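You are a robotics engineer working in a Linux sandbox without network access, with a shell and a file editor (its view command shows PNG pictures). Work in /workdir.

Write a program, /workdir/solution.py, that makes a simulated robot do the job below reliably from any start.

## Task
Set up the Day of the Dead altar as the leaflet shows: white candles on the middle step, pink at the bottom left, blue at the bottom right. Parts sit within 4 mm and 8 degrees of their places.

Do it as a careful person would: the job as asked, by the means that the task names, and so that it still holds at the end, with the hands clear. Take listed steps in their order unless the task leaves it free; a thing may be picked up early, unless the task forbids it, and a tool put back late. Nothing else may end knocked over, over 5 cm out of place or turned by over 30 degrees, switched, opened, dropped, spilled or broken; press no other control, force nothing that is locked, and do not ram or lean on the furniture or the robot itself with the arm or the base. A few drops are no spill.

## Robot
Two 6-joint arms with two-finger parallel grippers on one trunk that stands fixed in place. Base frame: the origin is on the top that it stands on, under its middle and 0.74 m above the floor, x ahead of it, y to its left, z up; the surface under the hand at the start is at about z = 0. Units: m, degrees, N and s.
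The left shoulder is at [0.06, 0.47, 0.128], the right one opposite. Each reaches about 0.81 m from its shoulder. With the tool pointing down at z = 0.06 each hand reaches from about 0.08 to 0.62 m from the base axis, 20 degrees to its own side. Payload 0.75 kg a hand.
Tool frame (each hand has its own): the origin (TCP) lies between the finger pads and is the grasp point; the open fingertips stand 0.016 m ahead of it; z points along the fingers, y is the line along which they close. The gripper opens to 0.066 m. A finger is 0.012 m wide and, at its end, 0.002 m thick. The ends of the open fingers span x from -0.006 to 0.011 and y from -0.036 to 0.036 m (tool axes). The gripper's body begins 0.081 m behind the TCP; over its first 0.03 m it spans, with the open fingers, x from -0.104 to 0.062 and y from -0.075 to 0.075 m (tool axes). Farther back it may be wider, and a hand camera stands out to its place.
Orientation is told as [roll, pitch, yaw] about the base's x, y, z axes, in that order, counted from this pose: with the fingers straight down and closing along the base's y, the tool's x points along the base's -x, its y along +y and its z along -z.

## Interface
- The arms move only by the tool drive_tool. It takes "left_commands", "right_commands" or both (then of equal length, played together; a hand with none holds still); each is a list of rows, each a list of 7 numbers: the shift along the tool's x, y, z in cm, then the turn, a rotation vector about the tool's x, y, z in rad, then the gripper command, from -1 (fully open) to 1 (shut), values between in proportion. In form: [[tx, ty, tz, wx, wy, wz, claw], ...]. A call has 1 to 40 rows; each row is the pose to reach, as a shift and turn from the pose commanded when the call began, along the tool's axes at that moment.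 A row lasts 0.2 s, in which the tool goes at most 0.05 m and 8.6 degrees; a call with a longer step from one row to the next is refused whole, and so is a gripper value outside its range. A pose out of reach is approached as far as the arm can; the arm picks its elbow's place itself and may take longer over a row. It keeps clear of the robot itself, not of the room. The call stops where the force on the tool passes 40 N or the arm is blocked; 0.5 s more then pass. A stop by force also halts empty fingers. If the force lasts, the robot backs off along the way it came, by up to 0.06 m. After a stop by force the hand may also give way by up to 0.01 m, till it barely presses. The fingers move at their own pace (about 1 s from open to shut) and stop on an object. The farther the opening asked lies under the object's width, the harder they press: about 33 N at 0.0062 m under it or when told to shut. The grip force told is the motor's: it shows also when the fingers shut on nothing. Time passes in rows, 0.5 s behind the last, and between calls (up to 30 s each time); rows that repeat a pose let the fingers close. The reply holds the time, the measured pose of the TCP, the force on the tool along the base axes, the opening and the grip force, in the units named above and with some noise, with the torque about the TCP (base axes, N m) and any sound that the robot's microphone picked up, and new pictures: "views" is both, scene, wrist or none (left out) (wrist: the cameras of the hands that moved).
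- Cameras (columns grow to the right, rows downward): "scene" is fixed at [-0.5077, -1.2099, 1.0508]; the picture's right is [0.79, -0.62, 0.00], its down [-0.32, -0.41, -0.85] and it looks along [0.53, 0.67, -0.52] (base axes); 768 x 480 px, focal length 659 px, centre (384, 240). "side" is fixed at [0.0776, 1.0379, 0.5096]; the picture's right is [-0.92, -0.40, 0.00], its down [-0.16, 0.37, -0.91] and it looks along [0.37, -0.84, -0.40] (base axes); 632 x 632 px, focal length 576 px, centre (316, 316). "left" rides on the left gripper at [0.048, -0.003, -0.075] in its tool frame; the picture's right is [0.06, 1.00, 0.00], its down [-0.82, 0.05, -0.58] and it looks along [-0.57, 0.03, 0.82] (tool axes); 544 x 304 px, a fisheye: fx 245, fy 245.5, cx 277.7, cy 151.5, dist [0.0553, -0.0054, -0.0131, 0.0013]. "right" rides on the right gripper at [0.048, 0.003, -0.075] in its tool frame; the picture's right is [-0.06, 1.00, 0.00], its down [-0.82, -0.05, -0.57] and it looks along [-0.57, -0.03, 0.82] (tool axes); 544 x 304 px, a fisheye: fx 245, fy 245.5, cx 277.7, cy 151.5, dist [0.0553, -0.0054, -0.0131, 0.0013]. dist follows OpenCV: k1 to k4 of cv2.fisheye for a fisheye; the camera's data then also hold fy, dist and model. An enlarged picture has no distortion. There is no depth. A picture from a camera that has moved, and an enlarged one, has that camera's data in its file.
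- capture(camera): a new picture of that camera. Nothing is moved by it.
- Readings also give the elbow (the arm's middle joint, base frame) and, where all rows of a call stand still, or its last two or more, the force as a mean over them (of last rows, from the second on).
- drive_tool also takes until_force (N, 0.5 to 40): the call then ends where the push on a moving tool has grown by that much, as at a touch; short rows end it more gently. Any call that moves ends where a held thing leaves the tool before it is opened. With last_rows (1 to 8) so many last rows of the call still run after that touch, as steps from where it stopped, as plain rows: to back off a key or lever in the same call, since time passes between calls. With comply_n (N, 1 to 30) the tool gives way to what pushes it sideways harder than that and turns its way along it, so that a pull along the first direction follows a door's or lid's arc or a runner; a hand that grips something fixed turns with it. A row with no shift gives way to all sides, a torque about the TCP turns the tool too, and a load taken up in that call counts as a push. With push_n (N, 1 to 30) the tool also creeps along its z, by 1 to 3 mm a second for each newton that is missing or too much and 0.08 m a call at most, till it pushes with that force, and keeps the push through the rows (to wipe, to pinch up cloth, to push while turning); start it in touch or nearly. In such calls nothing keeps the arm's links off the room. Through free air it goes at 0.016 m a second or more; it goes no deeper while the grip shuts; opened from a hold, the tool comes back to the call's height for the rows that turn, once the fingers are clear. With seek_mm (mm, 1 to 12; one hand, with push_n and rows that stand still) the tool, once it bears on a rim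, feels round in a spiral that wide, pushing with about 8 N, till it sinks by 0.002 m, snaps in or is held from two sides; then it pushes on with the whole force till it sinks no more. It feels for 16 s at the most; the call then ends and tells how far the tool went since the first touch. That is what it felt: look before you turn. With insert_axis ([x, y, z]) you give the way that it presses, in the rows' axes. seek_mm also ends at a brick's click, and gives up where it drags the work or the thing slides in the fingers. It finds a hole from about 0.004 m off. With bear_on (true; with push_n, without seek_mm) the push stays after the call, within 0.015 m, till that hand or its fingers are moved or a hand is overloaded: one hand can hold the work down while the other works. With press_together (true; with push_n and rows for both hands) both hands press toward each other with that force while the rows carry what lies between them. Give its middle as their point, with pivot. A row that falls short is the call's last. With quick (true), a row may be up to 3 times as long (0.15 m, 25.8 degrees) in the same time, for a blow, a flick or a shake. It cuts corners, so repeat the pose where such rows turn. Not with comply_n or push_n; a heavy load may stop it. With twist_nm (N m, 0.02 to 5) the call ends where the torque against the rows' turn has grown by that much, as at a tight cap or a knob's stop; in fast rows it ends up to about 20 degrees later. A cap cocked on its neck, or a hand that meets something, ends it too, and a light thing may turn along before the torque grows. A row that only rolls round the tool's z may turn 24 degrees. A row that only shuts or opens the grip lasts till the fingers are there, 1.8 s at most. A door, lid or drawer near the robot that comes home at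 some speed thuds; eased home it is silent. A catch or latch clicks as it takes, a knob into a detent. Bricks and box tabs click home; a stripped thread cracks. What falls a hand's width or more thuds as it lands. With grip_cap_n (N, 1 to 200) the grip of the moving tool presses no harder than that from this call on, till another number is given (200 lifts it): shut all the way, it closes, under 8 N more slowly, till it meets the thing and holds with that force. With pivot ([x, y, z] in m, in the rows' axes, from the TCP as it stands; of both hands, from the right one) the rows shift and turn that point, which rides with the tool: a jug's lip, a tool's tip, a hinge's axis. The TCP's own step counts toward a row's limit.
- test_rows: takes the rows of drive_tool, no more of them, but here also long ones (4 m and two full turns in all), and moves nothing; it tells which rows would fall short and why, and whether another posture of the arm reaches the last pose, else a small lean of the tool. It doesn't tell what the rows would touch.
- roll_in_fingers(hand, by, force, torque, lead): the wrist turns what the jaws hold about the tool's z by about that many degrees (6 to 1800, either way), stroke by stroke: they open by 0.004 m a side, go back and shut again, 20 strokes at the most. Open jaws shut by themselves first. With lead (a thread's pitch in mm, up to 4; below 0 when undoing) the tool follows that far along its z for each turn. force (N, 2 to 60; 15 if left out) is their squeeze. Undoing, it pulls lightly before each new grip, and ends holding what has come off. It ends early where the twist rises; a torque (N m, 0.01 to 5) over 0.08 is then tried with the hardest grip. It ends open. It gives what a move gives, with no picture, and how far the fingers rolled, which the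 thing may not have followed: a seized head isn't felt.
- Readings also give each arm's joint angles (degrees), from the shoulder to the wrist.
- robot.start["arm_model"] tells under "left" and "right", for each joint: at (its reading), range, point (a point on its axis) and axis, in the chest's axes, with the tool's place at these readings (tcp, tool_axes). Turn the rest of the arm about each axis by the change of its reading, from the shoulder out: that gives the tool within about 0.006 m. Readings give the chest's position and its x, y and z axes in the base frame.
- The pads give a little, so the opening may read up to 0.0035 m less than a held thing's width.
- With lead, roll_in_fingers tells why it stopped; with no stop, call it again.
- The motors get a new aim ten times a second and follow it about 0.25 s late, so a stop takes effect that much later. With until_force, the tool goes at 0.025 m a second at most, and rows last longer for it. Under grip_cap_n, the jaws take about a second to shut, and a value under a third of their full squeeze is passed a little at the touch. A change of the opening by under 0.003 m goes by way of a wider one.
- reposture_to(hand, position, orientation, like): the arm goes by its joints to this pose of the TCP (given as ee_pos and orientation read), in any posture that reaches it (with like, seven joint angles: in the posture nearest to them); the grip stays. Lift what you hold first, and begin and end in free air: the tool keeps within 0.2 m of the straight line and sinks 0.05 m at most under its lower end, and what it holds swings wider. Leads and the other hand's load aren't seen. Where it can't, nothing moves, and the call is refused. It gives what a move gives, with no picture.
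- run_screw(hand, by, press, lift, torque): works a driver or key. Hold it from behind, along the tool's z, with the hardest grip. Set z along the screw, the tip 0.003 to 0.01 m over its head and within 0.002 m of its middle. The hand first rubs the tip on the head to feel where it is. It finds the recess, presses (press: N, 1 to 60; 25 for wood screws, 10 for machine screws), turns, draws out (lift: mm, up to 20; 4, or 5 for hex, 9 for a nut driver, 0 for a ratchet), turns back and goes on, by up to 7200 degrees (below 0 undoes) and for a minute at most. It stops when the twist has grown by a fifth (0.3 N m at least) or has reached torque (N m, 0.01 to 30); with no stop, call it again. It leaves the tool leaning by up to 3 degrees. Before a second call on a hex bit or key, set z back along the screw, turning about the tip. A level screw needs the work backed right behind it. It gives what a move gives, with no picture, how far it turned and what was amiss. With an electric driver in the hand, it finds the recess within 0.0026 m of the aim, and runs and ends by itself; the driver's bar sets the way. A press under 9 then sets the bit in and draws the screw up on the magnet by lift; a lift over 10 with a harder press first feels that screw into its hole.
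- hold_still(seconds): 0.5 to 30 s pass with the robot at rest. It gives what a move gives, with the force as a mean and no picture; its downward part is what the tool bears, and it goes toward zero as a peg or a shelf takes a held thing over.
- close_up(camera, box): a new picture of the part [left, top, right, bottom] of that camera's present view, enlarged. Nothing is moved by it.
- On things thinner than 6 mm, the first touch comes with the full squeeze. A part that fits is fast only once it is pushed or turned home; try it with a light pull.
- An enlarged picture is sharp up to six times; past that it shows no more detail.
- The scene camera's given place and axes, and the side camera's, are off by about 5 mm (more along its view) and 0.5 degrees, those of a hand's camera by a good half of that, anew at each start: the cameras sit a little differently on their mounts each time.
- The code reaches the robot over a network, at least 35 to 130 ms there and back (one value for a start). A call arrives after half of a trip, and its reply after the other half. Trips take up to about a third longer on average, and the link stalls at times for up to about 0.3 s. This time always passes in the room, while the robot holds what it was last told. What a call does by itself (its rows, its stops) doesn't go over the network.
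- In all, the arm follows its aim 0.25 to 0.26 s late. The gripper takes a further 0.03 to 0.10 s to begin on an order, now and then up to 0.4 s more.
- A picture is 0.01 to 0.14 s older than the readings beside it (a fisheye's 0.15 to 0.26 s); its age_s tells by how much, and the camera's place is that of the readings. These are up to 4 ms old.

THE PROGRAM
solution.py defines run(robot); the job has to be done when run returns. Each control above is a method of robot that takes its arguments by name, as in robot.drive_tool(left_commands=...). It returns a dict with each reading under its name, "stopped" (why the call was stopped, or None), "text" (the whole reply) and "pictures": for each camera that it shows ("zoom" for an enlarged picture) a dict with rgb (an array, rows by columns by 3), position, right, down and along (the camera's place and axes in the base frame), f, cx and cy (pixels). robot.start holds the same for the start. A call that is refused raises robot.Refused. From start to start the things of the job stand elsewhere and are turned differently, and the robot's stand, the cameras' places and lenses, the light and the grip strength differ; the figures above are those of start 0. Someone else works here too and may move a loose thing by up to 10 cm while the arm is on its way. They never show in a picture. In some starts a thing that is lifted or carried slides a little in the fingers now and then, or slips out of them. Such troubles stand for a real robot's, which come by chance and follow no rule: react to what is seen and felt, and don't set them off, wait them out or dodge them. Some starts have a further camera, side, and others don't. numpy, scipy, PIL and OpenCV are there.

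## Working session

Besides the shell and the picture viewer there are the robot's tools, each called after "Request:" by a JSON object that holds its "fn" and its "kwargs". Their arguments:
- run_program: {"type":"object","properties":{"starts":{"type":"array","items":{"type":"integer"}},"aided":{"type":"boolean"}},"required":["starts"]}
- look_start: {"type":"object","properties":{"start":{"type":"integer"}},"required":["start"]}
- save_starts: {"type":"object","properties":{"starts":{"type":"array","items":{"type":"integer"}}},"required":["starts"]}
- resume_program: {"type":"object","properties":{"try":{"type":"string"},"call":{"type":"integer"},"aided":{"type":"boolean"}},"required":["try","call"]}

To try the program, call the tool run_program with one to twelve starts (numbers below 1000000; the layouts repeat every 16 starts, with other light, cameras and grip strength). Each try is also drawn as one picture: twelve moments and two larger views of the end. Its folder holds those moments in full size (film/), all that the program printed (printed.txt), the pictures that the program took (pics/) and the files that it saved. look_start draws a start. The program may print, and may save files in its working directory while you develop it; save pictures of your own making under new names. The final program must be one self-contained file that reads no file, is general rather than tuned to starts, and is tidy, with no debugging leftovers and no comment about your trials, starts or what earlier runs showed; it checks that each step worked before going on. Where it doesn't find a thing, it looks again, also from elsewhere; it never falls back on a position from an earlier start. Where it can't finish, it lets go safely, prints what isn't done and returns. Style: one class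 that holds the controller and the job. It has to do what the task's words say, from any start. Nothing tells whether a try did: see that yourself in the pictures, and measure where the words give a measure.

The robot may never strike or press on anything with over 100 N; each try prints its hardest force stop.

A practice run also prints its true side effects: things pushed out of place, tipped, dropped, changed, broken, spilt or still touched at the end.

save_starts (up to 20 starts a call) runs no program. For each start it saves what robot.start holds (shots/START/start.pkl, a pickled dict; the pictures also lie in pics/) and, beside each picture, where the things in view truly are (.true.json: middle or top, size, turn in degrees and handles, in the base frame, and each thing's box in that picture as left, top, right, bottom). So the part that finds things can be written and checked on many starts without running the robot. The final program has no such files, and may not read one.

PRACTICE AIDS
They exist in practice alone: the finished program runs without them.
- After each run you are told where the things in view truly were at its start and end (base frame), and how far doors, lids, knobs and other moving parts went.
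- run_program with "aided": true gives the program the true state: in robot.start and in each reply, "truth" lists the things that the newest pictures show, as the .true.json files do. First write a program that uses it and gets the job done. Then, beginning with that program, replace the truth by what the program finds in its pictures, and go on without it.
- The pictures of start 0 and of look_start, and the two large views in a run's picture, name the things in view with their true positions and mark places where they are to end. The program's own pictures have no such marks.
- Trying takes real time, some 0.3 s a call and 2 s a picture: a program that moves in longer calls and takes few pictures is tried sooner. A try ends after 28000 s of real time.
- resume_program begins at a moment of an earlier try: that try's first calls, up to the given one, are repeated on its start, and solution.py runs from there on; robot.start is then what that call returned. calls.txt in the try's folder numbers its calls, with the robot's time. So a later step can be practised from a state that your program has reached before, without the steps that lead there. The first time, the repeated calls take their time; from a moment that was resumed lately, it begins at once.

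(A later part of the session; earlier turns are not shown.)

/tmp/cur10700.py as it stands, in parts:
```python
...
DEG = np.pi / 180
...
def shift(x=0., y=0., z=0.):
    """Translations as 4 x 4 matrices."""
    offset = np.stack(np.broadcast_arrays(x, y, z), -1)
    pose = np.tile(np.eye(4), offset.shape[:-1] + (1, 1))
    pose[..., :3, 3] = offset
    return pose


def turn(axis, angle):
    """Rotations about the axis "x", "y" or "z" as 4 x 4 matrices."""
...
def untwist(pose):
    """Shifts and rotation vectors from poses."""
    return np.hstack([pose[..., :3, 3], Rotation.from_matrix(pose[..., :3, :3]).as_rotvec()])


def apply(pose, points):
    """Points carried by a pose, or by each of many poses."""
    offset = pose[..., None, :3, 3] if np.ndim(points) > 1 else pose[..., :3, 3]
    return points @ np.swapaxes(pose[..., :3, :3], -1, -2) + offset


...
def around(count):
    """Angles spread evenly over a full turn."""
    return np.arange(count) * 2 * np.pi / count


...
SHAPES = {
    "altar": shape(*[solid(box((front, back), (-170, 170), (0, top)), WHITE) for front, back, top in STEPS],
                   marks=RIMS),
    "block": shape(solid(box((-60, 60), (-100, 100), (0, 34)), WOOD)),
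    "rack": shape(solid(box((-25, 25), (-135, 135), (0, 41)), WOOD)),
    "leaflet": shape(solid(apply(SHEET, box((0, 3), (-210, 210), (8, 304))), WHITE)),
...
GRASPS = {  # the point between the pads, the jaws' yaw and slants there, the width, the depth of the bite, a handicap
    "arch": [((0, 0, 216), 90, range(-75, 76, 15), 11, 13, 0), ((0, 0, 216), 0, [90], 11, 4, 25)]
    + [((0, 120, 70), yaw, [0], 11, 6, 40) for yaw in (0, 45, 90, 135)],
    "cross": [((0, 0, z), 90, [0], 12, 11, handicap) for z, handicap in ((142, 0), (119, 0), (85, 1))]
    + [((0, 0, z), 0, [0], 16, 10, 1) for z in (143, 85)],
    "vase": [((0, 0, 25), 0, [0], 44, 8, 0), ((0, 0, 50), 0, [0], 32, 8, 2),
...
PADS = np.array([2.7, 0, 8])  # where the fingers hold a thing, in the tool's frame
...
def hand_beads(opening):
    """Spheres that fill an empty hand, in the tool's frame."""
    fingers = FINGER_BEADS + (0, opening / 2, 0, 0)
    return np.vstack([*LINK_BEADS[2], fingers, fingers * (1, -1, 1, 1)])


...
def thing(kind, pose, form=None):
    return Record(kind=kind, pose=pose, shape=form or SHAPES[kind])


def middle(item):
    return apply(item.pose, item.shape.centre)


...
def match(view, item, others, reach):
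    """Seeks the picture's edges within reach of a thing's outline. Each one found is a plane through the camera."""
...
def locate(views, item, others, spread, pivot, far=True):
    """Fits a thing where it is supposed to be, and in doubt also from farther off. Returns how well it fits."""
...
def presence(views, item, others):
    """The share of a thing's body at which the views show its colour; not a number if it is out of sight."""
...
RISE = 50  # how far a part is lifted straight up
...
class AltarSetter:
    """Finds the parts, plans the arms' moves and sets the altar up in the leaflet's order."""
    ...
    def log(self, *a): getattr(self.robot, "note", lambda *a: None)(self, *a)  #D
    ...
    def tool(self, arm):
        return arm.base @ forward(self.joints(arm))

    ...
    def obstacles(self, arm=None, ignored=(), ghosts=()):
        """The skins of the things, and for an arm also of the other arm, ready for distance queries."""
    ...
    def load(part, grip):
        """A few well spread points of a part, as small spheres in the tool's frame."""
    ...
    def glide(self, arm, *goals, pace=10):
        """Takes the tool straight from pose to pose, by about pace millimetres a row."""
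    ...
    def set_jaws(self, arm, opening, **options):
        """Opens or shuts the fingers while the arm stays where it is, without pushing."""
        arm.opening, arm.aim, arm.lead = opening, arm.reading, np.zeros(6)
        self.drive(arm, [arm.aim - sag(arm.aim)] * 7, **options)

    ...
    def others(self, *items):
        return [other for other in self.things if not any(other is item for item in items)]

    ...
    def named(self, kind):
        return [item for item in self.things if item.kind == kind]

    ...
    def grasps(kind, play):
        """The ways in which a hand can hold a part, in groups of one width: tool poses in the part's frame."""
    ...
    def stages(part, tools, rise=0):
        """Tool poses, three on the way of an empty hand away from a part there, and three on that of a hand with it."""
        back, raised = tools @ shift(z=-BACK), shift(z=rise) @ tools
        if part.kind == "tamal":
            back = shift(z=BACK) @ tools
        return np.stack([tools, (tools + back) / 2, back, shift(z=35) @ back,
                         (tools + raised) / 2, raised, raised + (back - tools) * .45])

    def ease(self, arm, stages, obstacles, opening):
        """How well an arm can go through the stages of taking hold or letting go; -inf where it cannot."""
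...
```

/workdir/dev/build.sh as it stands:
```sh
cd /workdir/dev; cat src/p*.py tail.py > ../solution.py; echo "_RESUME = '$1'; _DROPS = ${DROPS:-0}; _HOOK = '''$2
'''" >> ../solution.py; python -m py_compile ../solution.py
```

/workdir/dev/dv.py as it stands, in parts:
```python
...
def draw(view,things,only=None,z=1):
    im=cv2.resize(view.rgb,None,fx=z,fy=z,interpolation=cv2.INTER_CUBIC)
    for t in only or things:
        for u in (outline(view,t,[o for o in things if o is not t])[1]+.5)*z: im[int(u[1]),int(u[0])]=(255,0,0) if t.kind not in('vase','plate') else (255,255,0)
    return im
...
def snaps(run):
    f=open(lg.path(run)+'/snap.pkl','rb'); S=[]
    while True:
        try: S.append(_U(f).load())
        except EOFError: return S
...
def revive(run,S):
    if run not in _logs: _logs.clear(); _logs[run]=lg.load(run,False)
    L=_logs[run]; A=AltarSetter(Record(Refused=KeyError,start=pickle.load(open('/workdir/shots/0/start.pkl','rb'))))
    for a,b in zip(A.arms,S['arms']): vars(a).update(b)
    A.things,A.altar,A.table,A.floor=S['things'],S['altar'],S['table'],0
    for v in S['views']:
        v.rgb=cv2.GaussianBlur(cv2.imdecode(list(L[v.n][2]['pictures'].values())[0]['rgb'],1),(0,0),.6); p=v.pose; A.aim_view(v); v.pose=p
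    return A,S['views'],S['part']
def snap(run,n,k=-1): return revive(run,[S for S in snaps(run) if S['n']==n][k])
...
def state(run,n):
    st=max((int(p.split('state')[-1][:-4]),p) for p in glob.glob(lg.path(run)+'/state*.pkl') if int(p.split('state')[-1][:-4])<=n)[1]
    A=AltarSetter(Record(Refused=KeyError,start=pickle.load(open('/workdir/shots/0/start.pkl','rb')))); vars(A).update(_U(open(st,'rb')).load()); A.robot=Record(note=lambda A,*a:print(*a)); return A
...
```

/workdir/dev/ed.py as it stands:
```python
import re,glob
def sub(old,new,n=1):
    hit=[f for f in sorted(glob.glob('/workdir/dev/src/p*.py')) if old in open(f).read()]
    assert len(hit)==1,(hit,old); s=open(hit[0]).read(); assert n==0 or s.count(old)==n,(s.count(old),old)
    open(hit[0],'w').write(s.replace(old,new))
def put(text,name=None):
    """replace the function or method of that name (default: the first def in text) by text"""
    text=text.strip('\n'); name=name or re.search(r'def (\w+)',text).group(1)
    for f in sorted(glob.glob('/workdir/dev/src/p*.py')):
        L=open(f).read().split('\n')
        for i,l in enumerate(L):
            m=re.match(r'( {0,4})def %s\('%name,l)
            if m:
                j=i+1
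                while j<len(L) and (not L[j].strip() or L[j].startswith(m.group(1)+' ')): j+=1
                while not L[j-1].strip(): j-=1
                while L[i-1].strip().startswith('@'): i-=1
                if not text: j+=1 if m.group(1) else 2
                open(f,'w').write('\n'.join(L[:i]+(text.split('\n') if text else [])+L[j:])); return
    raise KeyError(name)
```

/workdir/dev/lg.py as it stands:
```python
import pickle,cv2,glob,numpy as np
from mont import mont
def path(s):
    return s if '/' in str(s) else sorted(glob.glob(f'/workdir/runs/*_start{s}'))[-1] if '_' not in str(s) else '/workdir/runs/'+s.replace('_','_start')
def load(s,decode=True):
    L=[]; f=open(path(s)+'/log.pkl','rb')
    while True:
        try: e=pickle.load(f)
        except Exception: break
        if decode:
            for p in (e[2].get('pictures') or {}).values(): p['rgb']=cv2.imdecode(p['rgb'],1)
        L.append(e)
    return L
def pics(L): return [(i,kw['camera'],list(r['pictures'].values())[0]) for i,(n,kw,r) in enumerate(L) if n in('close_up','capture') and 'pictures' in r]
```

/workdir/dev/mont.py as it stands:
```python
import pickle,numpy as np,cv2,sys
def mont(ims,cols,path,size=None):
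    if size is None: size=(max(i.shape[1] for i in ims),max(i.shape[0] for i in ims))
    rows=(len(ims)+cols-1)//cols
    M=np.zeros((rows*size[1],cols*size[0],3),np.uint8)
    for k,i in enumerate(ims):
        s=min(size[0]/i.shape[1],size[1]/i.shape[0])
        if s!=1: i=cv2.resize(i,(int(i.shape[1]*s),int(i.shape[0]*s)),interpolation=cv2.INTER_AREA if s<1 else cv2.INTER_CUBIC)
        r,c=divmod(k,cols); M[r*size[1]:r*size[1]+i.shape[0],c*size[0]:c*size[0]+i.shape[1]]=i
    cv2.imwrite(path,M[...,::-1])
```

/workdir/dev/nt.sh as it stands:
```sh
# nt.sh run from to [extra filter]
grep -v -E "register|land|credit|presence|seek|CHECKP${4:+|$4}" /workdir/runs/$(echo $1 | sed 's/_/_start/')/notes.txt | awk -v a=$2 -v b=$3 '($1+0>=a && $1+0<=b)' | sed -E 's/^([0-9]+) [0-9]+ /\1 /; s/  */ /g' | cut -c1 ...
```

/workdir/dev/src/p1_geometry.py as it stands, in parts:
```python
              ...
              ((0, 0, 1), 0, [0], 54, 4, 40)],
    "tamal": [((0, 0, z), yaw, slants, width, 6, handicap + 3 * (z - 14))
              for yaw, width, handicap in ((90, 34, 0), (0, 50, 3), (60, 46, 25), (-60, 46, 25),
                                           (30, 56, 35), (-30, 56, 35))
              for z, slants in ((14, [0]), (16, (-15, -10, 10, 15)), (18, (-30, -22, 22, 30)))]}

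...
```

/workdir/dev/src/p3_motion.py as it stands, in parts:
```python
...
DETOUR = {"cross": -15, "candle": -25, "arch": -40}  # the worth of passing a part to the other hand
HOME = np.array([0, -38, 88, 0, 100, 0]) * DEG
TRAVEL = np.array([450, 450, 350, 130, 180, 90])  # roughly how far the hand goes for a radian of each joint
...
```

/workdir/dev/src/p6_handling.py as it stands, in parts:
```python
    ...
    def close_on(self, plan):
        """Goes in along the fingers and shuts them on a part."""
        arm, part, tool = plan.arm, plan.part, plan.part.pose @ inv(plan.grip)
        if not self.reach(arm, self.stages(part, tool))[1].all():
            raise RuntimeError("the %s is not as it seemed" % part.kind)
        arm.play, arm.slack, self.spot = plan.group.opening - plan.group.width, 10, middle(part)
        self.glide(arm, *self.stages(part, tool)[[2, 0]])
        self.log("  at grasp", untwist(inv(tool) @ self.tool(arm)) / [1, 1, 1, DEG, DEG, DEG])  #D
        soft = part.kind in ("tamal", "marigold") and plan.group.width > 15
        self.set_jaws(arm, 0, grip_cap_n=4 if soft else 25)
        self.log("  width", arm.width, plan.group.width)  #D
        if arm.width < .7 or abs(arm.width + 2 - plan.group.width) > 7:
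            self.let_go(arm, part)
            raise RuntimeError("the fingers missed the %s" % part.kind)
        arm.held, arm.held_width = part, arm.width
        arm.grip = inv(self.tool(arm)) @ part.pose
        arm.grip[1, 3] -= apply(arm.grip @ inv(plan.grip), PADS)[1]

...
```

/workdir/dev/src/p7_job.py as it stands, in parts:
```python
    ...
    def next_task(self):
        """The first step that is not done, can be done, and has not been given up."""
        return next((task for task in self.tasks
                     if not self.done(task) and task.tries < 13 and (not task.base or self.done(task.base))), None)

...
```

View /tmp/a.png

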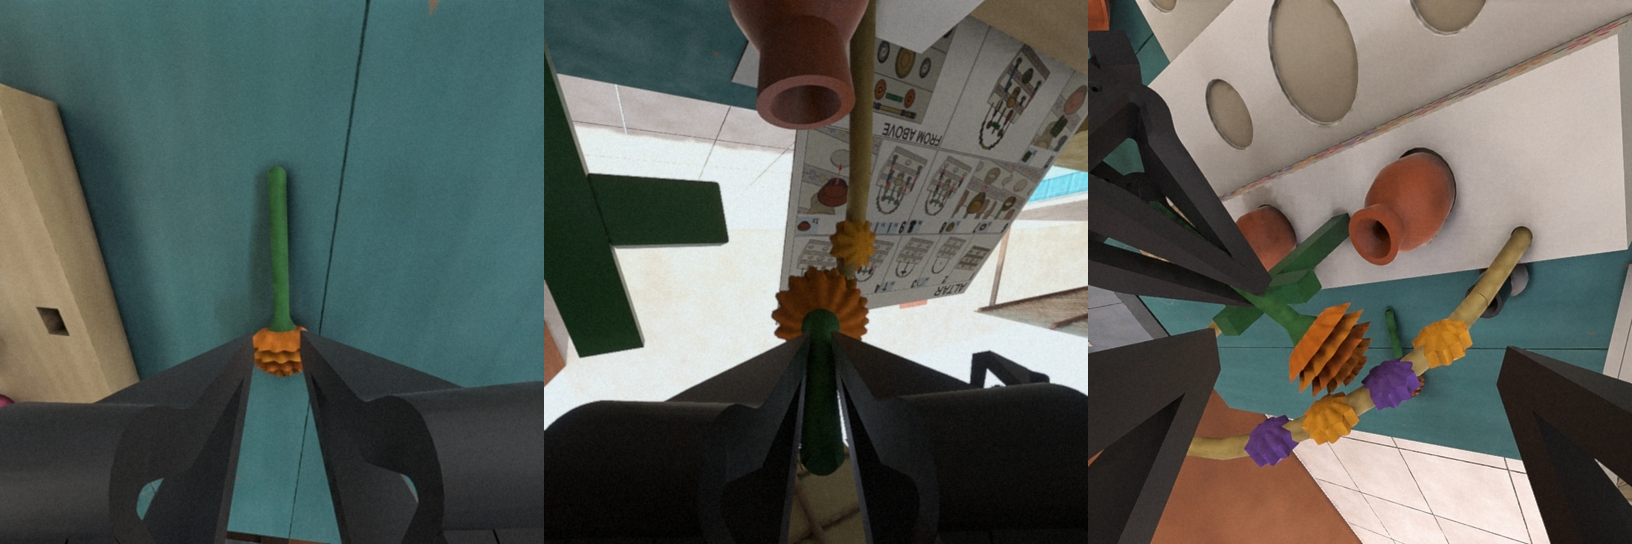

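```bash
cd /workdir/dev; cat > /tmp/e.py <<'EOF'
from ed import *
put('''
    def swings(self, part, pads, views):
        """Poses that a held part may have: the supposed one, then the likeliest of those swung round between the pads."""
        poses = pads @ turn("y", around(24)) @ inv(pads) @ part.pose
        yield poses[0]
        shown = [presence(views, thing(part.kind, pose), self.others(part)) for pose in poses[1:]]
        yield from poses[1:][np.argsort(-np.nan_to_num(shown))[:3]]

    def measure(self, arm, views):
        """Finds how a part sits in the fingers. Tells whether it is seen there."""
        part, pads, found = arm.held, self.tool(arm) @ shift(*PADS), []
        part.pose = self.tool(arm) @ arm.grip
        before = arm.grip  #D
        for pose in self.swings(part, pads, views):
            item = thing(part.kind, pose)
            quality = locate(views, item, self.others(part), (1.2, .4, 1.2, 1, 2.2, 1), pads)
            self.log("  measure", quality, untwist(shift(*-PADS) @ inv(self.tool(arm)) @ item.pose @ inv(before) @ shift(*PADS)) / [1, 1, 1, DEG, DEG, DEG], item.info, views, item)  #D
            found.append((np.nan_to_num(quality) - .12 * bool(found), item.pose))
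            if quality > .6:
                break
        quality, pose = max(found, key=lambda entry: entry[0])
        if quality > .45:
            part.pose, arm.grip = pose, inv(self.tool(arm)) @ pose
        return quality > .45
''','measure')
sub('''"""Poses that a held part may have: the supposed one, then the likeliest of those swung round between the pads."""''','''"""Poses that a held part may have: the supposed one, then the likeliest ones swung round between the pads."""''')
sub('task.tries < 13','task.tries < PATIENCE')
sub('''HOME = np.array''','''PATIENCE = 21  # how many tries a step gets
HOME = np.array''')
EOF
python - < /tmp/e.py; cat > /tmp/s.py <<'EOF'
from dv import *
for n in (193,207,213,220,236,242,248):
    A,V,p=snap('026_88',n); A.log=lambda *a: print(n,*[x for x in a[:4]]); arm=A.arms[1]; arm.held=p
    t=time.time(); print(A.measure(arm,V),time.time()-t, apply(inv(arm.grip),PADS))
EOF
python - < /tmp/s.py; grep -h " measure" ../runs/02[346]_*/notes.txt | awk '{print int($4*20)/20}' | sort | uniq -c | tr '\n' ' '
```

```text
193   measure 0.1337579617834395 [-3.14  0.26  4.95 -0.01 -0.5   0.05] [0.05 0.13 0.15 0.15]
193   measure 0.7010869565217391 [-0.72 -0.27  7.6   0.52 94.69  0.6 ] [0.48 0.7  0.68 0.7 ]
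True 0.5768749713897705 [-0.27  0.19 49.31]
207   measure 0.18562874251497005 [-1.55  0.22  4.4  -0.3  -4.15  1.11] [0.06 0.19 0.19 0.21]
207   measure 0.7225433526011561 [-1.6  -0.18  9.32 -0.42 96.13  0.85] [0.56 0.58 0.65 0.72]
True 0.5717217922210693 [ 0.68  0.12 47.54]
213   measure 0.23529411764705882 [-12.64   0.09  24.51  -5.41  -2.2    1.23] [0.03 0.06 0.06 0.24]
213   measure 0.7235294117647059 [-2.19  0.19  7.94 -0.08 93.83 -0.18] [0.45 0.72 0.67 0.71]
True 0.5992264747619629 [ 1.04 -0.15 48.82]
220   measure 0.2824858757062147 [-18.43  -0.68 -24.92   0.88  38.06   1.44] [0.06 0.05 0.24 0.28]
220   measure 0.7850877192982456 [ -1.33   0.28   7.18  -0.48 102.28  -0.27] [0.58 0.79 0.78 0.81]
True 0.5283012390136719 [ 1.34 -0.21 49.82]
236   measure 0.1452513966480447 [-0.21  0.01  0.8   0.03 -1.33 -0.09] [0.15 0.17 0.16 0.19]
236   measure 0.7351351351351352 [ -2.69   0.77  -8.69  -6.34 107.91   3.8 ] [0.42 0.49 0.66 0.74]
True 0.5595901012420654 [ 1.11 -1.15 65.9 ]
242   measure 0.25984251968503935 [-26.55  -0.41 -22.07   1.93  30.93  -0.02] [0.05 0.07 0.17 0.26]
242   measure 0.7258883248730964 [ -2.15   0.04  -8.16   4.47 106.5   -4.35] [0.45 0.56 0.73 0.73]
True 0.5910148620605469 [ 0.96  0.06 65.29]
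248   measure 0.20958083832335328 [-7.94 -0.91  3.12 -8.1  -3.54  0.79] [0.06 0.18 0.21 0.25]
248   measure 0.6627906976744186 [ -2.01  -0.15  -9.37   3.04 107.33  -2.64] [0.31 0.36 0.66 0.69]
True 0.555757999420166 [ 0.54  0.21 66.49]
      2 0       4 0.1       6 0.15       2 0.2       5 0.25       1 0.4       3 0.5       9 0.55      24 0.6      64 0.65     101 0.7     153 0.75     217 0.8     160 0.85     131 0.9      52 0.95       1 1 
```

```bash
cd /workdir/dev; cat > /tmp/s.py <<'EOF'
from dv import *
import re
for f in sorted(glob.glob('/workdir/runs/02[346]_*/notes.txt')):
    run=f.split('/')[-2].replace('start','')
    for l in open(f):
        m=re.match(r'(\d+) \d+ +measure (\S+)',l)
        if m and float(m.group(2))<.61 and run!='026_88':
            n=int(m.group(1)); S=[S for S in snaps(run) if S['n']==n and 'measure' in S['words'][0]][0]; A,V,p=revive(run,S); out=[]
            A.log=lambda *a: out.append('%.2f@%.0f'%(a[1],a[2][4])); arm=[a for a in A.arms if a.held][0]; arm.held=p
            print(run,n,p.kind,m.group(2),A.measure(arm,V),*out)
EOF
python - < /tmp/s.py; sh build.sh /workdir/runs/026_start88/state203.pkl 'A.tasks=A.tasks[:6]'
```

```text
023_60 426 white candle 0.55 True 0.54@-1 0.40@45 0.55@5 0.40@-121
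023_61 481 white candle 0.52 True 0.54@0 0.38@-27 0.41@-17 0.56@-69
023_64 330 white candle 0.59 True 0.60@-1 0.65@-1
023_65 133 vase 0.60 True 0.62@-0
023_66 184 vase 0.57 True 0.61@-0
023_70 395 white candle 0.53 True 0.58@-1 0.41@-23 0.32@-61 0.44@-76
024_73 188 vase 0.56 True 0.55@-0 0.51@-74 0.52@-79 0.55@-74
024_74 272 candlestick 0.59 True 0.59@-1 0.57@-12 0.62@-15
024_75 185 vase 0.52 True 0.48@-1 0.56@-75 0.49@-85 0.38@165
024_76 189 vase 0.57 True 0.60@-0 0.42@-88 0.45@-90 0.43@167
024_77 384 white candle 0.58 True 0.61@1
026_84 278 marigold 0.59 True 0.60@0 0.60@-1 0.57@1 0.61@-9
026_89 152 vase 0.56 True 0.57@-0 0.38@166 0.38@131 0.39@166
```

Request:
{"fn": "resume_program", "kwargs": {"try": "026_start88", "call": 203, "aided": true}}

```text
start 88: the program ran to its end; ended at 713 s after 80 calls; force stops 0; side effects: none; picture: runs/027_start88/film.png
truly, at the start (base frame, m): wooden cross middle [0.325, -0.227, 0.084], turned -91.0 degrees; clay candlestick middle [0.206, 0.492, 0.022], turned -169.0 degrees; altar candle middle [0.251, -0.151, 0.052], turned -91.0 degrees; clay candlestick middle [-0.052, 0.313, 0.022], turned 155.0 degrees; altar candle middle [0.249, -0.251, 0.052], turned -91.0 degrees; clay candlestick middle [0.408, 0.177, 0.022], turned 48.0 degrees; altar candle middle [0.248, -0.301, 0.052], turned -91.0 degrees; clay candlestick middle [0.268, 0.62, 0.022], turned -179.0 degrees; altar candle middle [0.25, -0.201, 0.052], turned -91.0 degrees; bud vase middle [0.186, 0.6, 0.029], turned 141.0 degrees; paper marigold middle [0.448, -0.203, 0.014], turned -3.0 degrees; bud vase middle [0.134, 0.347, 0.029], turned 178.0 degrees; paper marigold middle [0.488, 0.037, 0.014], turned 86.0 degrees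; cane arch middle [0.367, 0.498, 0.117], turned -90.0 degrees; vine ring middle [0.256, 0.411, 0.008], turned -107.0 degrees; gourd bowl middle [0.106, -0.259, 0.021], turned 68.0 degrees
truly, at the end (base frame, m): wooden cross middle [0.31, 0.12, 0.136], turned 90.0 degrees; clay candlestick middle [0.206, 0.492, 0.022], turned -169.0 degrees; altar candle middle [0.251, -0.151, 0.052], turned -91.0 degrees; clay candlestick middle [-0.052, 0.313, 0.022], turned 155.0 degrees; altar candle middle [0.249, -0.251, 0.052], turned -91.0 degrees; clay candlestick middle [0.408, 0.177, 0.022], turned 48.0 degrees; altar candle middle [0.248, -0.301, 0.052], turned -91.0 degrees; clay candlestick middle [0.268, 0.62, 0.022], turned -179.0 degrees; altar candle middle [0.25, -0.201, 0.052], turned -91.0 degrees; bud vase middle [0.303, 0.19, 0.12], turned -146.0 degrees; paper marigold middle [0.303, 0.189, 0.157], turned 126.0 degrees; bud vase middle [0.302, 0.05, 0.12], turned 86.0 degrees; paper marigold middle [0.302, 0.05, 0.157], turned 74.0 degrees; cane arch middle [0.343, 0.12, 0.169], turned -90.0 degrees; vine ring middle [0.256, 0.411, 0.008], turned -107.0 degrees; gourd bowl middle [0.106, -0.259, 0.021], turned 68.0 degrees
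real 181 cpu 11
```

```bash
cd /workdir/dev; sh nt.sh 027_88 0 60 "recheck|route" | cut -c1-130; echo; sh nt.sh 026_86 440 490 "recheck|route" | cut -c1-200; echo;  sh nt.sh 026_84 55 100 "route" | grep -v -E "recheck.*[^l]$" | cut -c1-130
```

```text
0 deliver marigold right [306.33 189.26 103. ]
4 measure 0.17 [-4.47 -0.45 6.41 4.8 -0.81 2.69] [0.05 0.14 0.17 0.19]
4 measure 0.59 [ -1.02 -0.04 0.16 -0.31 103.22 -0.33] [0.59 0.6 0.64 0.65]
4 measure 0.74 [-0.87 -0.26 7.74 0.52 94.79 0.54] [0.46 0.74 0.65 0.73]
4 TROUBLE RuntimeError('the marigold has turned in the fingers') 
6 TROUBLE RuntimeError('no place to put the marigold down') 
6 lean 30.00
6 deliver marigold right [ 260. -473.18 4.6 ]
6 no watch
12 measure 0.72 [-0.99 -0.13 0.61 -0.17 1.95 -0.02] [0.72 0.72 0.71 0.73]
12 lean 30.00
19 dipped -3.81 [-1.04 1.19 -2.81]
23 placed 0.81 [ -8.45 -15.22 1.19] [-0.45 10.84 -4.48] [0.21 0.57 0.66 0.81] marigold
23 move marigold right -26.87 [ 251.55 -435.22 15.17] to [306.33 189.26 103. ] tilt 70.00 open 17
28 before grasp 0.85 [ 0.06 1.24 -0.84] [ 1.37 -0.18 0.27] [0.85] marigold
29 at grasp [ 0.73 -0.1 1.67 0.17 -0.1 0.29]
30 width 7.60 9
35 measure 0.81 [ 0.76 0.04 -0.2 0.18 0.09 0.37] [0.81]
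40 dipped -4.41 [ 1.99 0.16 39.31]
41 lowered [ 0.74 -0.26 -1.73]
43 measure 0.77 [-0. 0.05 0.5 -0.09 0.78 -0.33] [0.77 0.77 0.77 0.77]
43 sunk 2.78 marigold
47 placed 0.80 [ 0.88 -0.12 0.43] [ 0.44 -0.26 0.01] [0.8 0.8 0.81 0.82] marigold
47 move marigold right -28.08 [490.13 35.61 13.57] to [306.06 49.26 103. ] tilt 90.00 open 25
51 before grasp 0.93 [ 0.19 -0.1 0.15] [ 0.1 -0.14 -0.85] [0.93] marigold
52 at grasp [ 1.43 -1.96 -0.53 0.21 0.12 -0.1 ]
53 width 7.60 9
57 measure 0.75 [-1.55 0.01 0.05 0.02 1.14 -0.18] [0.75 0.77 0.76 0.76]

443 measure 0.91 [ 1. 0.19 0.21 -0.07 -1.9 0.95] [0.91]
449 dipped -2.62 [-0.4 0.38 0.38]
453 placed 0.99 [-0.27 0.25 0.34] [0.22 0.18 0.05] [0.99] plate
453 move tamal left -23.58 [191.85 573.66 11.69] to [231.49 119.04 37. ] tilt 30.00 open 66
456 before grasp 0.97 [-0.15 0.11 0.04] [ 0. -0. -0.96] [0.97] tamal
458 TROUBLE RuntimeError('the left arm stopped: it did not follow') 
468 move tamal left -25.63 [191.46 573.77 11.71] to [231.49 119.04 37. ] tilt 15.00 open 50
471 before grasp 0.94 [ 0.44 1.87 -2.05] [ 0.23 -1.2 -0.94] [0.77 0.78 0.94] tamal
472 at grasp [-0.5 0.53 0.68 -0.32 0.53 -0.11]
473 width 34.40 34
477 measure 0.84 [ 2.01 0.96 -0.29 -1.43 -9.71 -1.64] [0.71 0.84 0.82 0.82]
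477 lean 0.75
480 dipped -4.53 [-0.09 1.66 -3.53]
484 placed 0.92 [-1.68 1.64 0.38] [-0.01 -0.15 -1.55] [0.92] tamal

59 back tamal [562.1 135.33 10.77]
59 move tamal left -65.24 [562.1 135.33 10.77] to [120. 180. -0.2] tilt 17.96 open 54
62 before grasp 0.73 [ 0.82 1.04 -0.01] [-0.01 0. 0.61] [0.73 0.78 0.8 0.77] tamal
63 at grasp [-0.85 0.3 -0.48 0.1 -0.28 0.1 ]
64 width 35.10 46
66 TROUBLE RuntimeError('the fingers missed the tamal') 
78 recheck 0.78 [-1.96 -2.06 -1.02] [ 0.74 1.97 -26.26] [0.42 0.35 0.78 0.68] tamal
78 back tamal [560.96 134.31 9.74]
78 move tamal left -43.00 [560.96 134.31 9.74] to [140. 40. -0.2] tilt 29.39 open 42
81 before grasp 0.92 [-0.42 -1.15 -0. ] [ 0. -0. 0.19] [0.92] tamal
82 at grasp [ -3.73 8.42 -14.85 -1.44 0.39 -0.45]
83 width 14.40 34
85 TROUBLE RuntimeError('the fingers missed the tamal') 
97 recheck 0.77 [ 6.84 -6.66 0.48] [ 0.01 0.01 -0.13] [0.29 0.77 0.77 0.77] tamal
97 back tamal [567.38 126.5 10.21]
97 move tamal left -38.28 [567.38 126.5 10.21] to [160. 0. -0.2] tilt 22.27 open 58
100 before grasp 0.64 [ 1.06 -0.99 0.02] [-0. 0. -0.7] [0.64 0.63 0.7 0.72] tamal
```

```bash
cd /workdir/dev; cat > /tmp/s.py <<'EOF'
from dv import *
L=lg.load('026_86',False)
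for i in (455,457,458): print(i,L[i][0],L[i][2]['text'][:520].replace('\n',' | '))
L=lg.load('026_84')
for i in (63,64,80,82,83): print(i,L[i][0],L[i][2]['text'][:300].replace('\n',' | '))
A,V,p=snap('026_84',81); ims=[draw(V[0],A.things)]
A,V,p=snap('026_84',62); ims+=[draw(V[0],A.things)]
A,V,p=snap('026_84',97); ims+=[draw(v,A.things) for v in V]
print([(t.kind,t.pose[:3,3],untwist(t.pose)[3:]/DEG) for t in A.things if t.kind in('leaflet','altar')])
mont(ims,3,'/tmp/a.png')
EOF
python - < /tmp/s.py
```

```text
455 drive_tool time: 1161.7 | left_ee_pos: [0.1964, 0.5763, 0.1075] | left_orientation: [1.3, 33.6, -40.0] | left_wrist_force: [0.3, -0.2, 1.5] | left_mean force: [1.03, 0.16, 2.05] | left_wrist_torque: [-0.03, -0.17, 0.0] | left_width: 0.0656 | left_grasp_force: 0.1 | left_joint angles: [-8.3, -17.7, 0.0, 139.5, -25.7, 81.9, -39.6] | left_elbow: [0.026, 0.465, 0.4322] | right_ee_pos: [0.2668, -0.0071, 0.2055] | right_orientation: [-33.3, -16.5, 161.7] | right_wrist_force: [-1.7, -0.7, 0.9] | right_mean force: [-1.25, -1.33, 0.78] | right_wrist_torque: [-0.
457 drive_tool time: 1164.3 | left_ee_pos: [0.1982, 0.5766, 0.053] | left_orientation: [0.8, 33.3, -42.4] | left_wrist_force: [3.0, 0.9, 4.6] | left_wrist_torque: [-0.19, 0.36, 0.15] | left_width: 0.065 | left_grasp_force: 0.0 | left_joint angles: [-8.0, -9.5, 0.0, 145.0, -27.6, 69.1, -35.0] | left_elbow: [0.069, 0.4711, 0.4339] | left hand out of reach, approached as far as the arm can: row 10 (row 10: the arm would meet the robot's body; short by 0.009 m and 0.0 degrees) | right_ee_pos: [0.267, -0.0071, 0.2052] | right_orientation: [-33.3, -16.5, 16
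458 reposture_to time: 1165.1 | left_ee_pos: [0.1982, 0.5766, 0.0528] | left_orientation: [0.8, 33.4, -42.5] | left_wrist_force: [0.3, 0.4, -0.7] | left_wrist_torque: [0.01, 0.25, 0.1] | left_width: 0.065 | left_grasp_force: 0.1 | left_joint angles: [-7.9, -9.5, 0.0, 145.0, -27.6, 69.1, -35.0] | left_elbow: [0.069, 0.4711, 0.4339] | right_ee_pos: [0.267, -0.007, 0.2051] | right_orientation: [-33.3, -16.5, 161.7] | right_wrist_force: [0.4, -1.3, 1.4] | right_wrist_torque: [-0.13, 0.03, 0.03] | right_width: 0.0656 | right_grasp_force: 0.0 | right_joint angles: [5
63 drive_tool time: 177.4 | left_ee_pos: [0.5648, 0.1458, 0.0245] | left_orientation: [-15.1, 8.7, 25.6] | left_wrist_force: [1.9, -1.5, 3.0] | left_mean force: [1.22, -1.14, 2.47] | left_wrist_torque: [0.15, 0.11, -0.04] | left_width: 0.054 | left_grasp_force: 0.2 | left_joint angles: [27.5, 53.6, 0.0, 44.7, 16.4, 75.2, 50.9] | l
64 drive_tool time: 179.9 | left_ee_pos: [0.5641, 0.1458, 0.0231] | left_orientation: [-14.9, 8.8, 25.7] | left_wrist_force: [1.4, -1.2, 0.0] | left_mean force: [1.09, -0.65, 0.17] | left_wrist_torque: [0.11, 0.1, -0.04] | left_width: 0.0351 | left_grasp_force: 4.3 | left_joint angles: [27.5, 53.6, 0.0, 44.8, 16.4, 75.2, 51.0] | l
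80 drive_tool time: 250.4 | left_ee_pos: [0.5611, 0.143, 0.1055] | left_orientation: [21.4, -18.3, -154.9] | left_wrist_force: [-7.3, 4.2, 0.0] | left_mean force: [-10.62, 5.25, -1.54] | left_wrist_torque: [0.01, -0.05, 0.05] | left_width: 0.042 | left_grasp_force: 0.1 | left_joint angles: [24.3, 52.5, 0.0, 33.9, 27.3, 88.1, -12
82 drive_tool time: 254.1 | left_ee_pos: [0.561, 0.1396, 0.0423] | left_orientation: [22.7, -18.4, -154.3] | left_wrist_force: [-0.7, 2.2, 17.1] | left_mean force: [-0.71, 2.28, 17.27] | left_wrist_torque: [0.37, 0.32, -0.03] | left_width: 0.042 | left_grasp_force: 0.8 | left_joint angles: [24.4, 52.5, 0.0, 46.3, 29.0, 75.9, -13
83 drive_tool time: 256.1 | left_ee_pos: [0.5619, 0.1403, 0.0441] | left_orientation: [22.7, -18.1, -154.6] | left_wrist_force: [-0.9, 0.6, 0.5] | left_mean force: [-1.53, 1.01, 0.32] | left_wrist_torque: [0.08, -0.01, -0.07] | left_width: 0.0144 | left_grasp_force: 0.1 | left_joint angles: [24.4, 52.6, 0.0, 45.8, 28.8, 76.3, -1
[('altar', array([231.73, 117.67,   0.  ]), array([ 0.  ,  0.  , -0.29])), ('leaflet', array([570.01, 502.51,  -0.75]), array([ 0.02,  0.35, -1.99]))]
```

View /tmp/a.png

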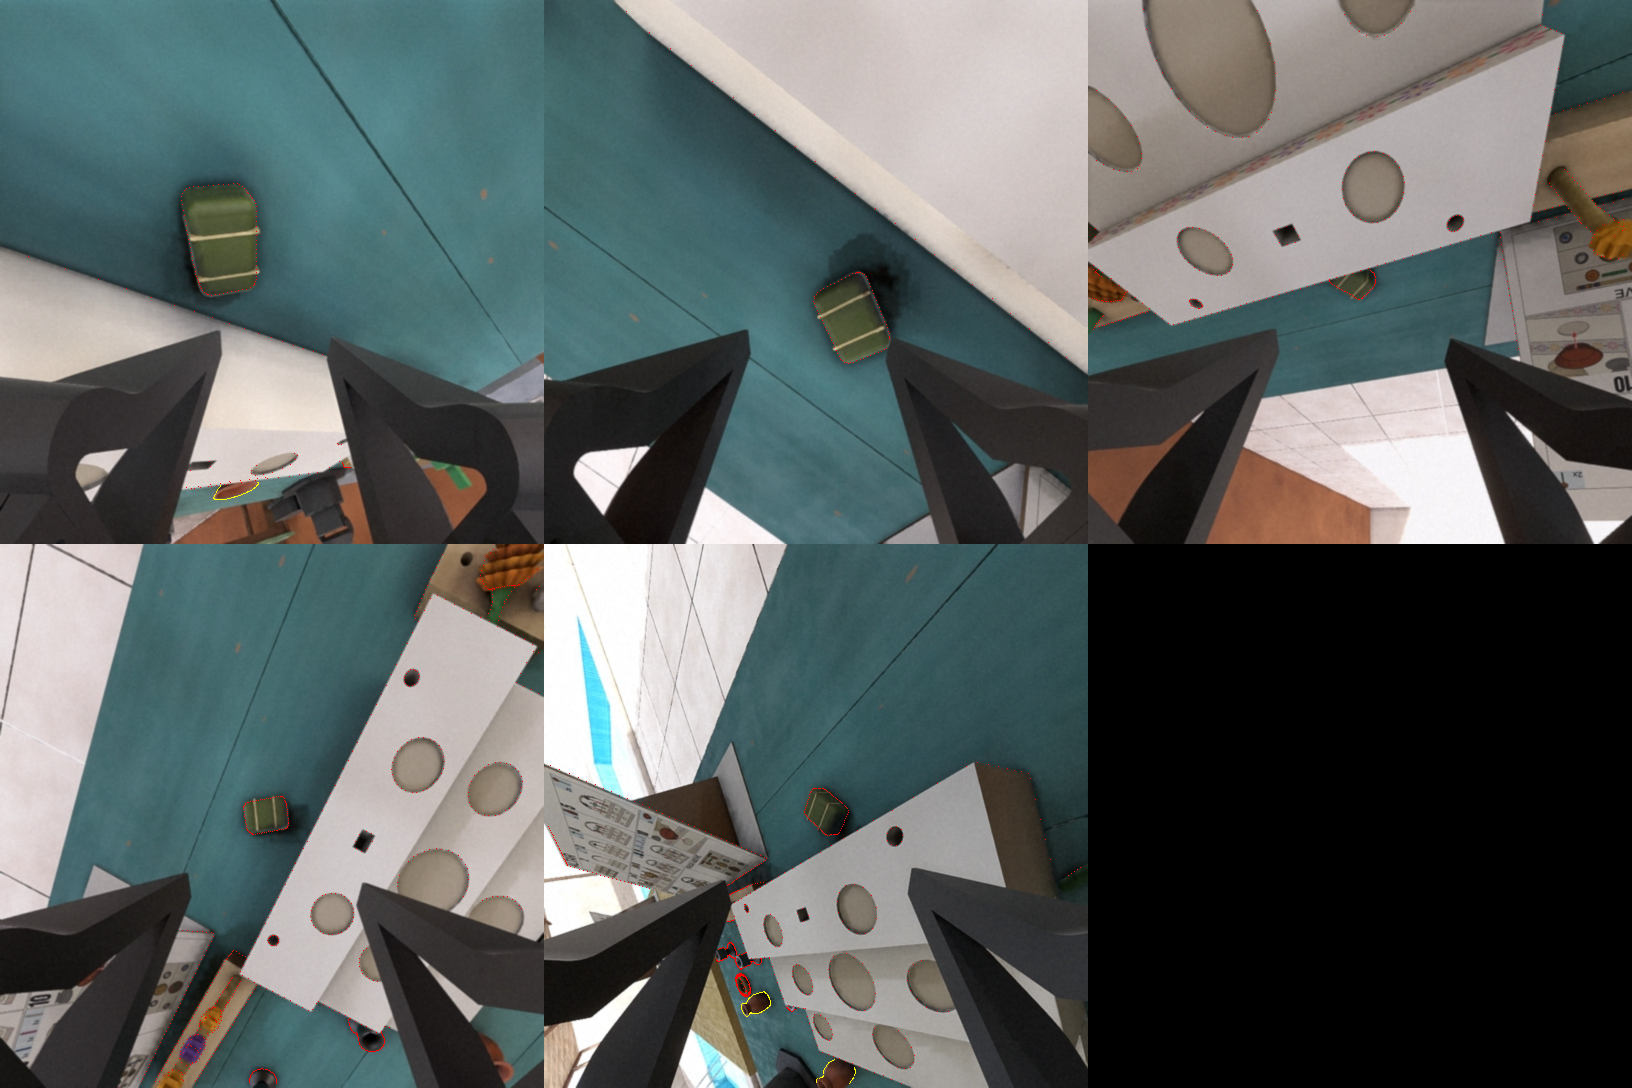

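```bash
cd /workdir/dev; cat > /tmp/s.py <<'EOF'
from dv import *
skin=cKDTree(SHAPES['tamal'].skin); P=SHAPES['tamal'].pieces[0].planes
for play in (16,8):
  for g,(pt,yaw,sl,*_) in zip(AltarSetter.grasps('tamal',play),GRASPS['tamal']):
    T=g.tools[0]; h=hand_beads(g.opening); T=T[T[:,2,2]<-.7]
    if not len(T): print(play,yaw,sl,'none'); continue
    gap=np.min([((apply(shift(z=z)@T,h[:,:3])@P[:,:3].T+P[:,3]).max(2)-h[:,3]).min(1) for z in range(0,25,3)],0)
    s=np.round(np.arcsin(abs(T[:,2,1]))/DEG)
    print(play,yaw,g.opening,{int(k):(gap[s==k].min().round(1).item(),gap[s==k].max().round(1).item()) for k in set(s)})
EOF
python - < /tmp/s.py; grep -h -A4 "move tamal.*\[56[0-9]" ../runs/0*/notes.txt | grep -E "move|width|at grasp" | sed -E 's/ +/ /g' | cut -c1-120
```

```text
16 90 50 {0: (8.1, 8.1)}
16 90 50 {10: (6.6, 6.9), 15: (5.6, 6.0)}
16 90 50 {30: (1.5, 2.3), 22: (3.8, 4.5)}
16 0 66 {0: (8.1, 8.1)}
16 0 66 {10: (6.5, 6.8), 15: (5.3, 5.8)}
16 0 66 {30: (0.5, 1.2), 22: (3.3, 3.9)}
16 60 62 {0: (7.1, 7.5)}
16 60 62 {10: (6.3, 7.2), 15: (5.5, 6.6)}
16 60 62 {30: (1.9, 3.0), 22: (4.0, 5.2)}
16 -60 62 {0: (7.1, 7.5)}
16 -60 62 {10: (6.3, 7.2), 15: (5.5, 6.6)}
16 -60 62 {30: (1.9, 3.0), 22: (4.0, 5.2)}
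16 30 66 {0: (4.9, 5.2)}
16 30 66 {10: (3.4, 4.0), 15: (2.3, 3.0)}
16 30 66 {30: (-2.1, -1.4), 22: (0.3, 1.2)}
16 -30 66 {0: (4.9, 5.2)}
16 -30 66 {10: (3.4, 4.0), 15: (2.3, 3.0)}
16 -30 66 {30: (-2.1, -1.4), 22: (0.3, 1.2)}
8 90 42 {0: (4.1, 4.1)}
8 90 42 {10: (2.7, 3.0), 15: (1.7, 2.2)}
8 90 42 {22: (0.3, 0.6)}
8 0 58 {0: (4.1, 4.1)}
8 0 58 {10: (2.6, 2.9), 15: (1.5, 1.9)}
8 0 58 {30: (-2.9, -2.2), 22: (-0.4, 0.2)}
8 60 54 {0: (3.2, 3.6)}
8 60 54 {10: (2.7, 3.7), 15: (2.0, 3.1)}
8 60 54 {30: (-1.1, -0.6), 22: (0.8, 1.7)}
8 -60 54 {0: (3.2, 3.6)}
8 -60 54 {10: (2.7, 3.7), 15: (2.0, 3.1)}
8 -60 54 {30: (-1.1, -0.6), 22: (0.8, 1.7)}
8 30 64 {0: (4.0, 4.2)}
8 30 64 {10: (2.5, 3.1), 15: (1.4, 2.1)}
8 30 64 {30: (-2.9, -2.2), 22: (-0.5, 0.3)}
8 -30 64 {0: (4.0, 4.2)}
8 -30 64 {10: (2.5, 3.1), 15: (1.4, 2.1)}
8 -30 64 {30: (-2.9, -2.2), 22: (-0.5, 0.3)}
58 131 move tamal left -48.35 [561.53 135.49 11.45] to [120. 180. -0.2] tilt 17.96 open 54
62 168 at grasp [-0.12 -0.25 -0.55 0.12 -0.15 0.09]
58 132 move tamal left -48.11 [561.93 135.84 11.42] to [120. 180. -0.2] tilt 17.96 open 54
62 170 at grasp [ 0.19 -0.34 -0.04 -0.01 -0.19 0.15]
75 216 move tamal left -43.15 [563.14 134.16 10.26] to [100. 160. -0.2] tilt 17.96 open 50
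79 239 at grasp [-0.39 1.04 -0.02 -0.21 -0.19 -0.34]
59 139 move tamal left -51.14 [561.76 135.25 10.95] to [120. 180. -0.2] tilt 17.96 open 54
63 183 at grasp [ 0.07 0.35 0.71 -0.1 -0.12 0.03]
78 232 move tamal left -41.94 [562.24 135.19 9.64] to [100. 140. -0.2] tilt 17.96 open 50
82 260 at grasp [ 0.15 0.05 0.56 -0.17 -0.03 0.14]
59 134 move tamal left -65.24 [562.1 135.33 10.77] to [120. 180. -0.2] tilt 17.96 open 54
63 177 at grasp [-0.85 0.3 -0.48 0.1 -0.28 0.1 ]
78 225 move tamal left -43.00 [560.96 134.31 9.74] to [140. 40. -0.2] tilt 29.39 open 42
97 301 move tamal left -38.28 [567.38 126.5 10.21] to [160. 0. -0.2] tilt 22.27 open 58
101 329 at grasp [-0.66 -0.79 -0.05 0.12 0.05 0.2 ]
```

```bash
cd /workdir/dev; grep -h "at grasp" ../runs/02[346]_*/notes.txt | tr -d '[]' | awk '{print int(sqrt($5*$5+$6*$6+$7*$7))}' | sort -n | uniq -c | tr '\n' ' '; echo;  grep -h "at grasp" ../runs/02[346]_*/notes.txt | tr -d '[]' | awk '{print int(sqrt($6*$6)*2)/2}' | sort -n | uniq -c | tr '\n' ' '; cat > /tmp/e.py <<'EOF'
from ed import *
sub('''[((0, 0, z), yaw, slants, width, 6, handicap + 3 * (z - 14))''','''[((0, 0, z), yaw, slants, width, bite, handicap + .4 * max(slants))''')
sub('''for z, slants in ((14, [0]), (16, (-15, -10, 10, 15)), (18, (-30, -22, 22, 30)))]}''','''for z, bite, slants in ((14, 6, [0]), (11, 1, (-15, -10, 10, 15)), (12.5, 0, (-30, -22, 22, 30)))]}''')
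sub('''        soft = part.kind in ("tamal", "marigold") and plan.group.width > 15
        self.set_jaws(arm, 0, grip_cap_n=4 if soft else 25)
''','''        if norm((self.tool(arm) - tool)[:3, 3]) > 8:
            self.glide(arm, *self.stages(part, tool)[2:4])
            raise RuntimeError("the fingers do not get to the %s" % part.kind)
        soft = part.kind in ("tamal", "marigold") and plan.group.width > 15
        self.set_jaws(arm, 0, grip_cap_n=4 if soft else 25)
''')
EOF
python - < /tmp/e.py; cat > /tmp/s.py <<'EOF'
from dv import *
P=SHAPES['tamal'].pieces[0].planes
for play in (8,):
  for g,(pt,yaw,sl,*_) in list(zip(AltarSetter.grasps('tamal',play),GRASPS['tamal']))[:9]:
    T=g.tools[0]; h=hand_beads(g.opening); T=T[T[:,2,2]<-.7]
    gap=np.min([((apply(shift(z=z)@T,h[:,:3])@P[:,:3].T+P[:,3]).max(2)-h[:,3]).min(1) for z in range(0,25,3)],0)
    s=np.round(np.arcsin(abs(T[:,2,1]))/DEG)
    print(play,yaw,g.opening,{int(k):(gap[s==k].min().round(1).item(),gap[s==k].max().round(1).item()) for k in set(s)})
for run,n in (('026_84',59),('023_68',59)):
    N=sorted(int(f.split('state')[-1][:-4]) for f in glob.glob(lg.path(run)+'/state*.pkl'))[0]
    A=state(run,N); p=A.named('tamal')[0]; print(N,middle(p),untwist(p.pose)[3:]/DEG)
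    O=A.obstacles(ignored=[p])
    for arm in A.arms:
      for play in (16,8):
        print(arm.name,play,[round(float(A.ease(arm,A.stages(p,p.pose@g.tools,RISE),O,g.opening).max()),0) for g in A.grasps('tamal',play)])
EOF
python - < /tmp/s.py
```

```text
    127 0     431 1     170 2      23 3       2 4       1 5       1 17 
    367 0     228 0.5     108 1      35 1.5      13 2       2 2.5       1 3       1 8 8 90 42 {0: (4.1, 4.1)}
8 90 42 {10: (3.0, 3.3), 15: (2.5, 2.6)}
8 90 42 {30: (0.7, 1.8), 22: (1.9, 2.8)}
8 0 58 {0: (4.1, 4.1)}
8 0 58 {10: (3.1, 3.2), 15: (2.4, 2.9)}
8 0 58 {30: (-0.4, 0.8), 22: (1.3, 2.4)}
8 60 54 {0: (3.2, 3.6)}
8 60 54 {10: (1.5, 3.8), 15: (1.4, 3.6)}
8 60 54 {30: (0.4, 3.1), 22: (1.8, 3.7)}
59 [562.1  135.33  10.77] [  0.07   0.1  150.13]
left 16 [-inf, -inf, -inf, -inf, -inf, -inf, -inf, -44.0, -inf, -inf, -40.0, -inf, -inf, -40.0, -inf, -inf, -inf, -inf]
left 8 [-inf, -inf, -inf, -inf, -inf, -inf, -inf, -21.0, -34.0, -inf, -40.0, -inf, -inf, -32.0, -inf, -inf, -inf, -inf]
right 16 [-inf, -inf, -inf, -inf, -inf, -inf, -inf, -inf, -inf, -inf, -inf, -inf, -inf, -inf, -inf, -inf, -inf, -inf]
right 8 [-inf, -inf, -inf, -inf, -inf, -inf, -inf, -inf, -inf, -inf, -inf, -inf, -inf, -inf, -inf, -inf, -inf, -inf]
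59 [561.76 135.25  10.95] [ -0.05   0.02 -30.17]
left 16 [-inf, -inf, -inf, -inf, -inf, -inf, -inf, -36.0, -inf, -inf, -39.0, -inf, -inf, -34.0, -inf, -inf, -inf, -inf]
left 8 [-inf, -inf, -inf, -inf, -inf, -inf, -inf, -20.0, -30.0, -inf, -39.0, -inf, -inf, -28.0, -inf, -inf, -inf, -inf]
right 16 [-inf, -inf, -inf, -inf, -inf, -inf, -inf, -inf, -inf, -inf, -inf, -inf, -inf, -inf, -inf, -inf, -inf, -inf]
right 8 [-inf, -inf, -inf, -inf, -inf, -inf, -inf, -inf, -inf, -inf, -inf, -inf, -inf, -inf, -inf, -inf, -inf, -inf]
```

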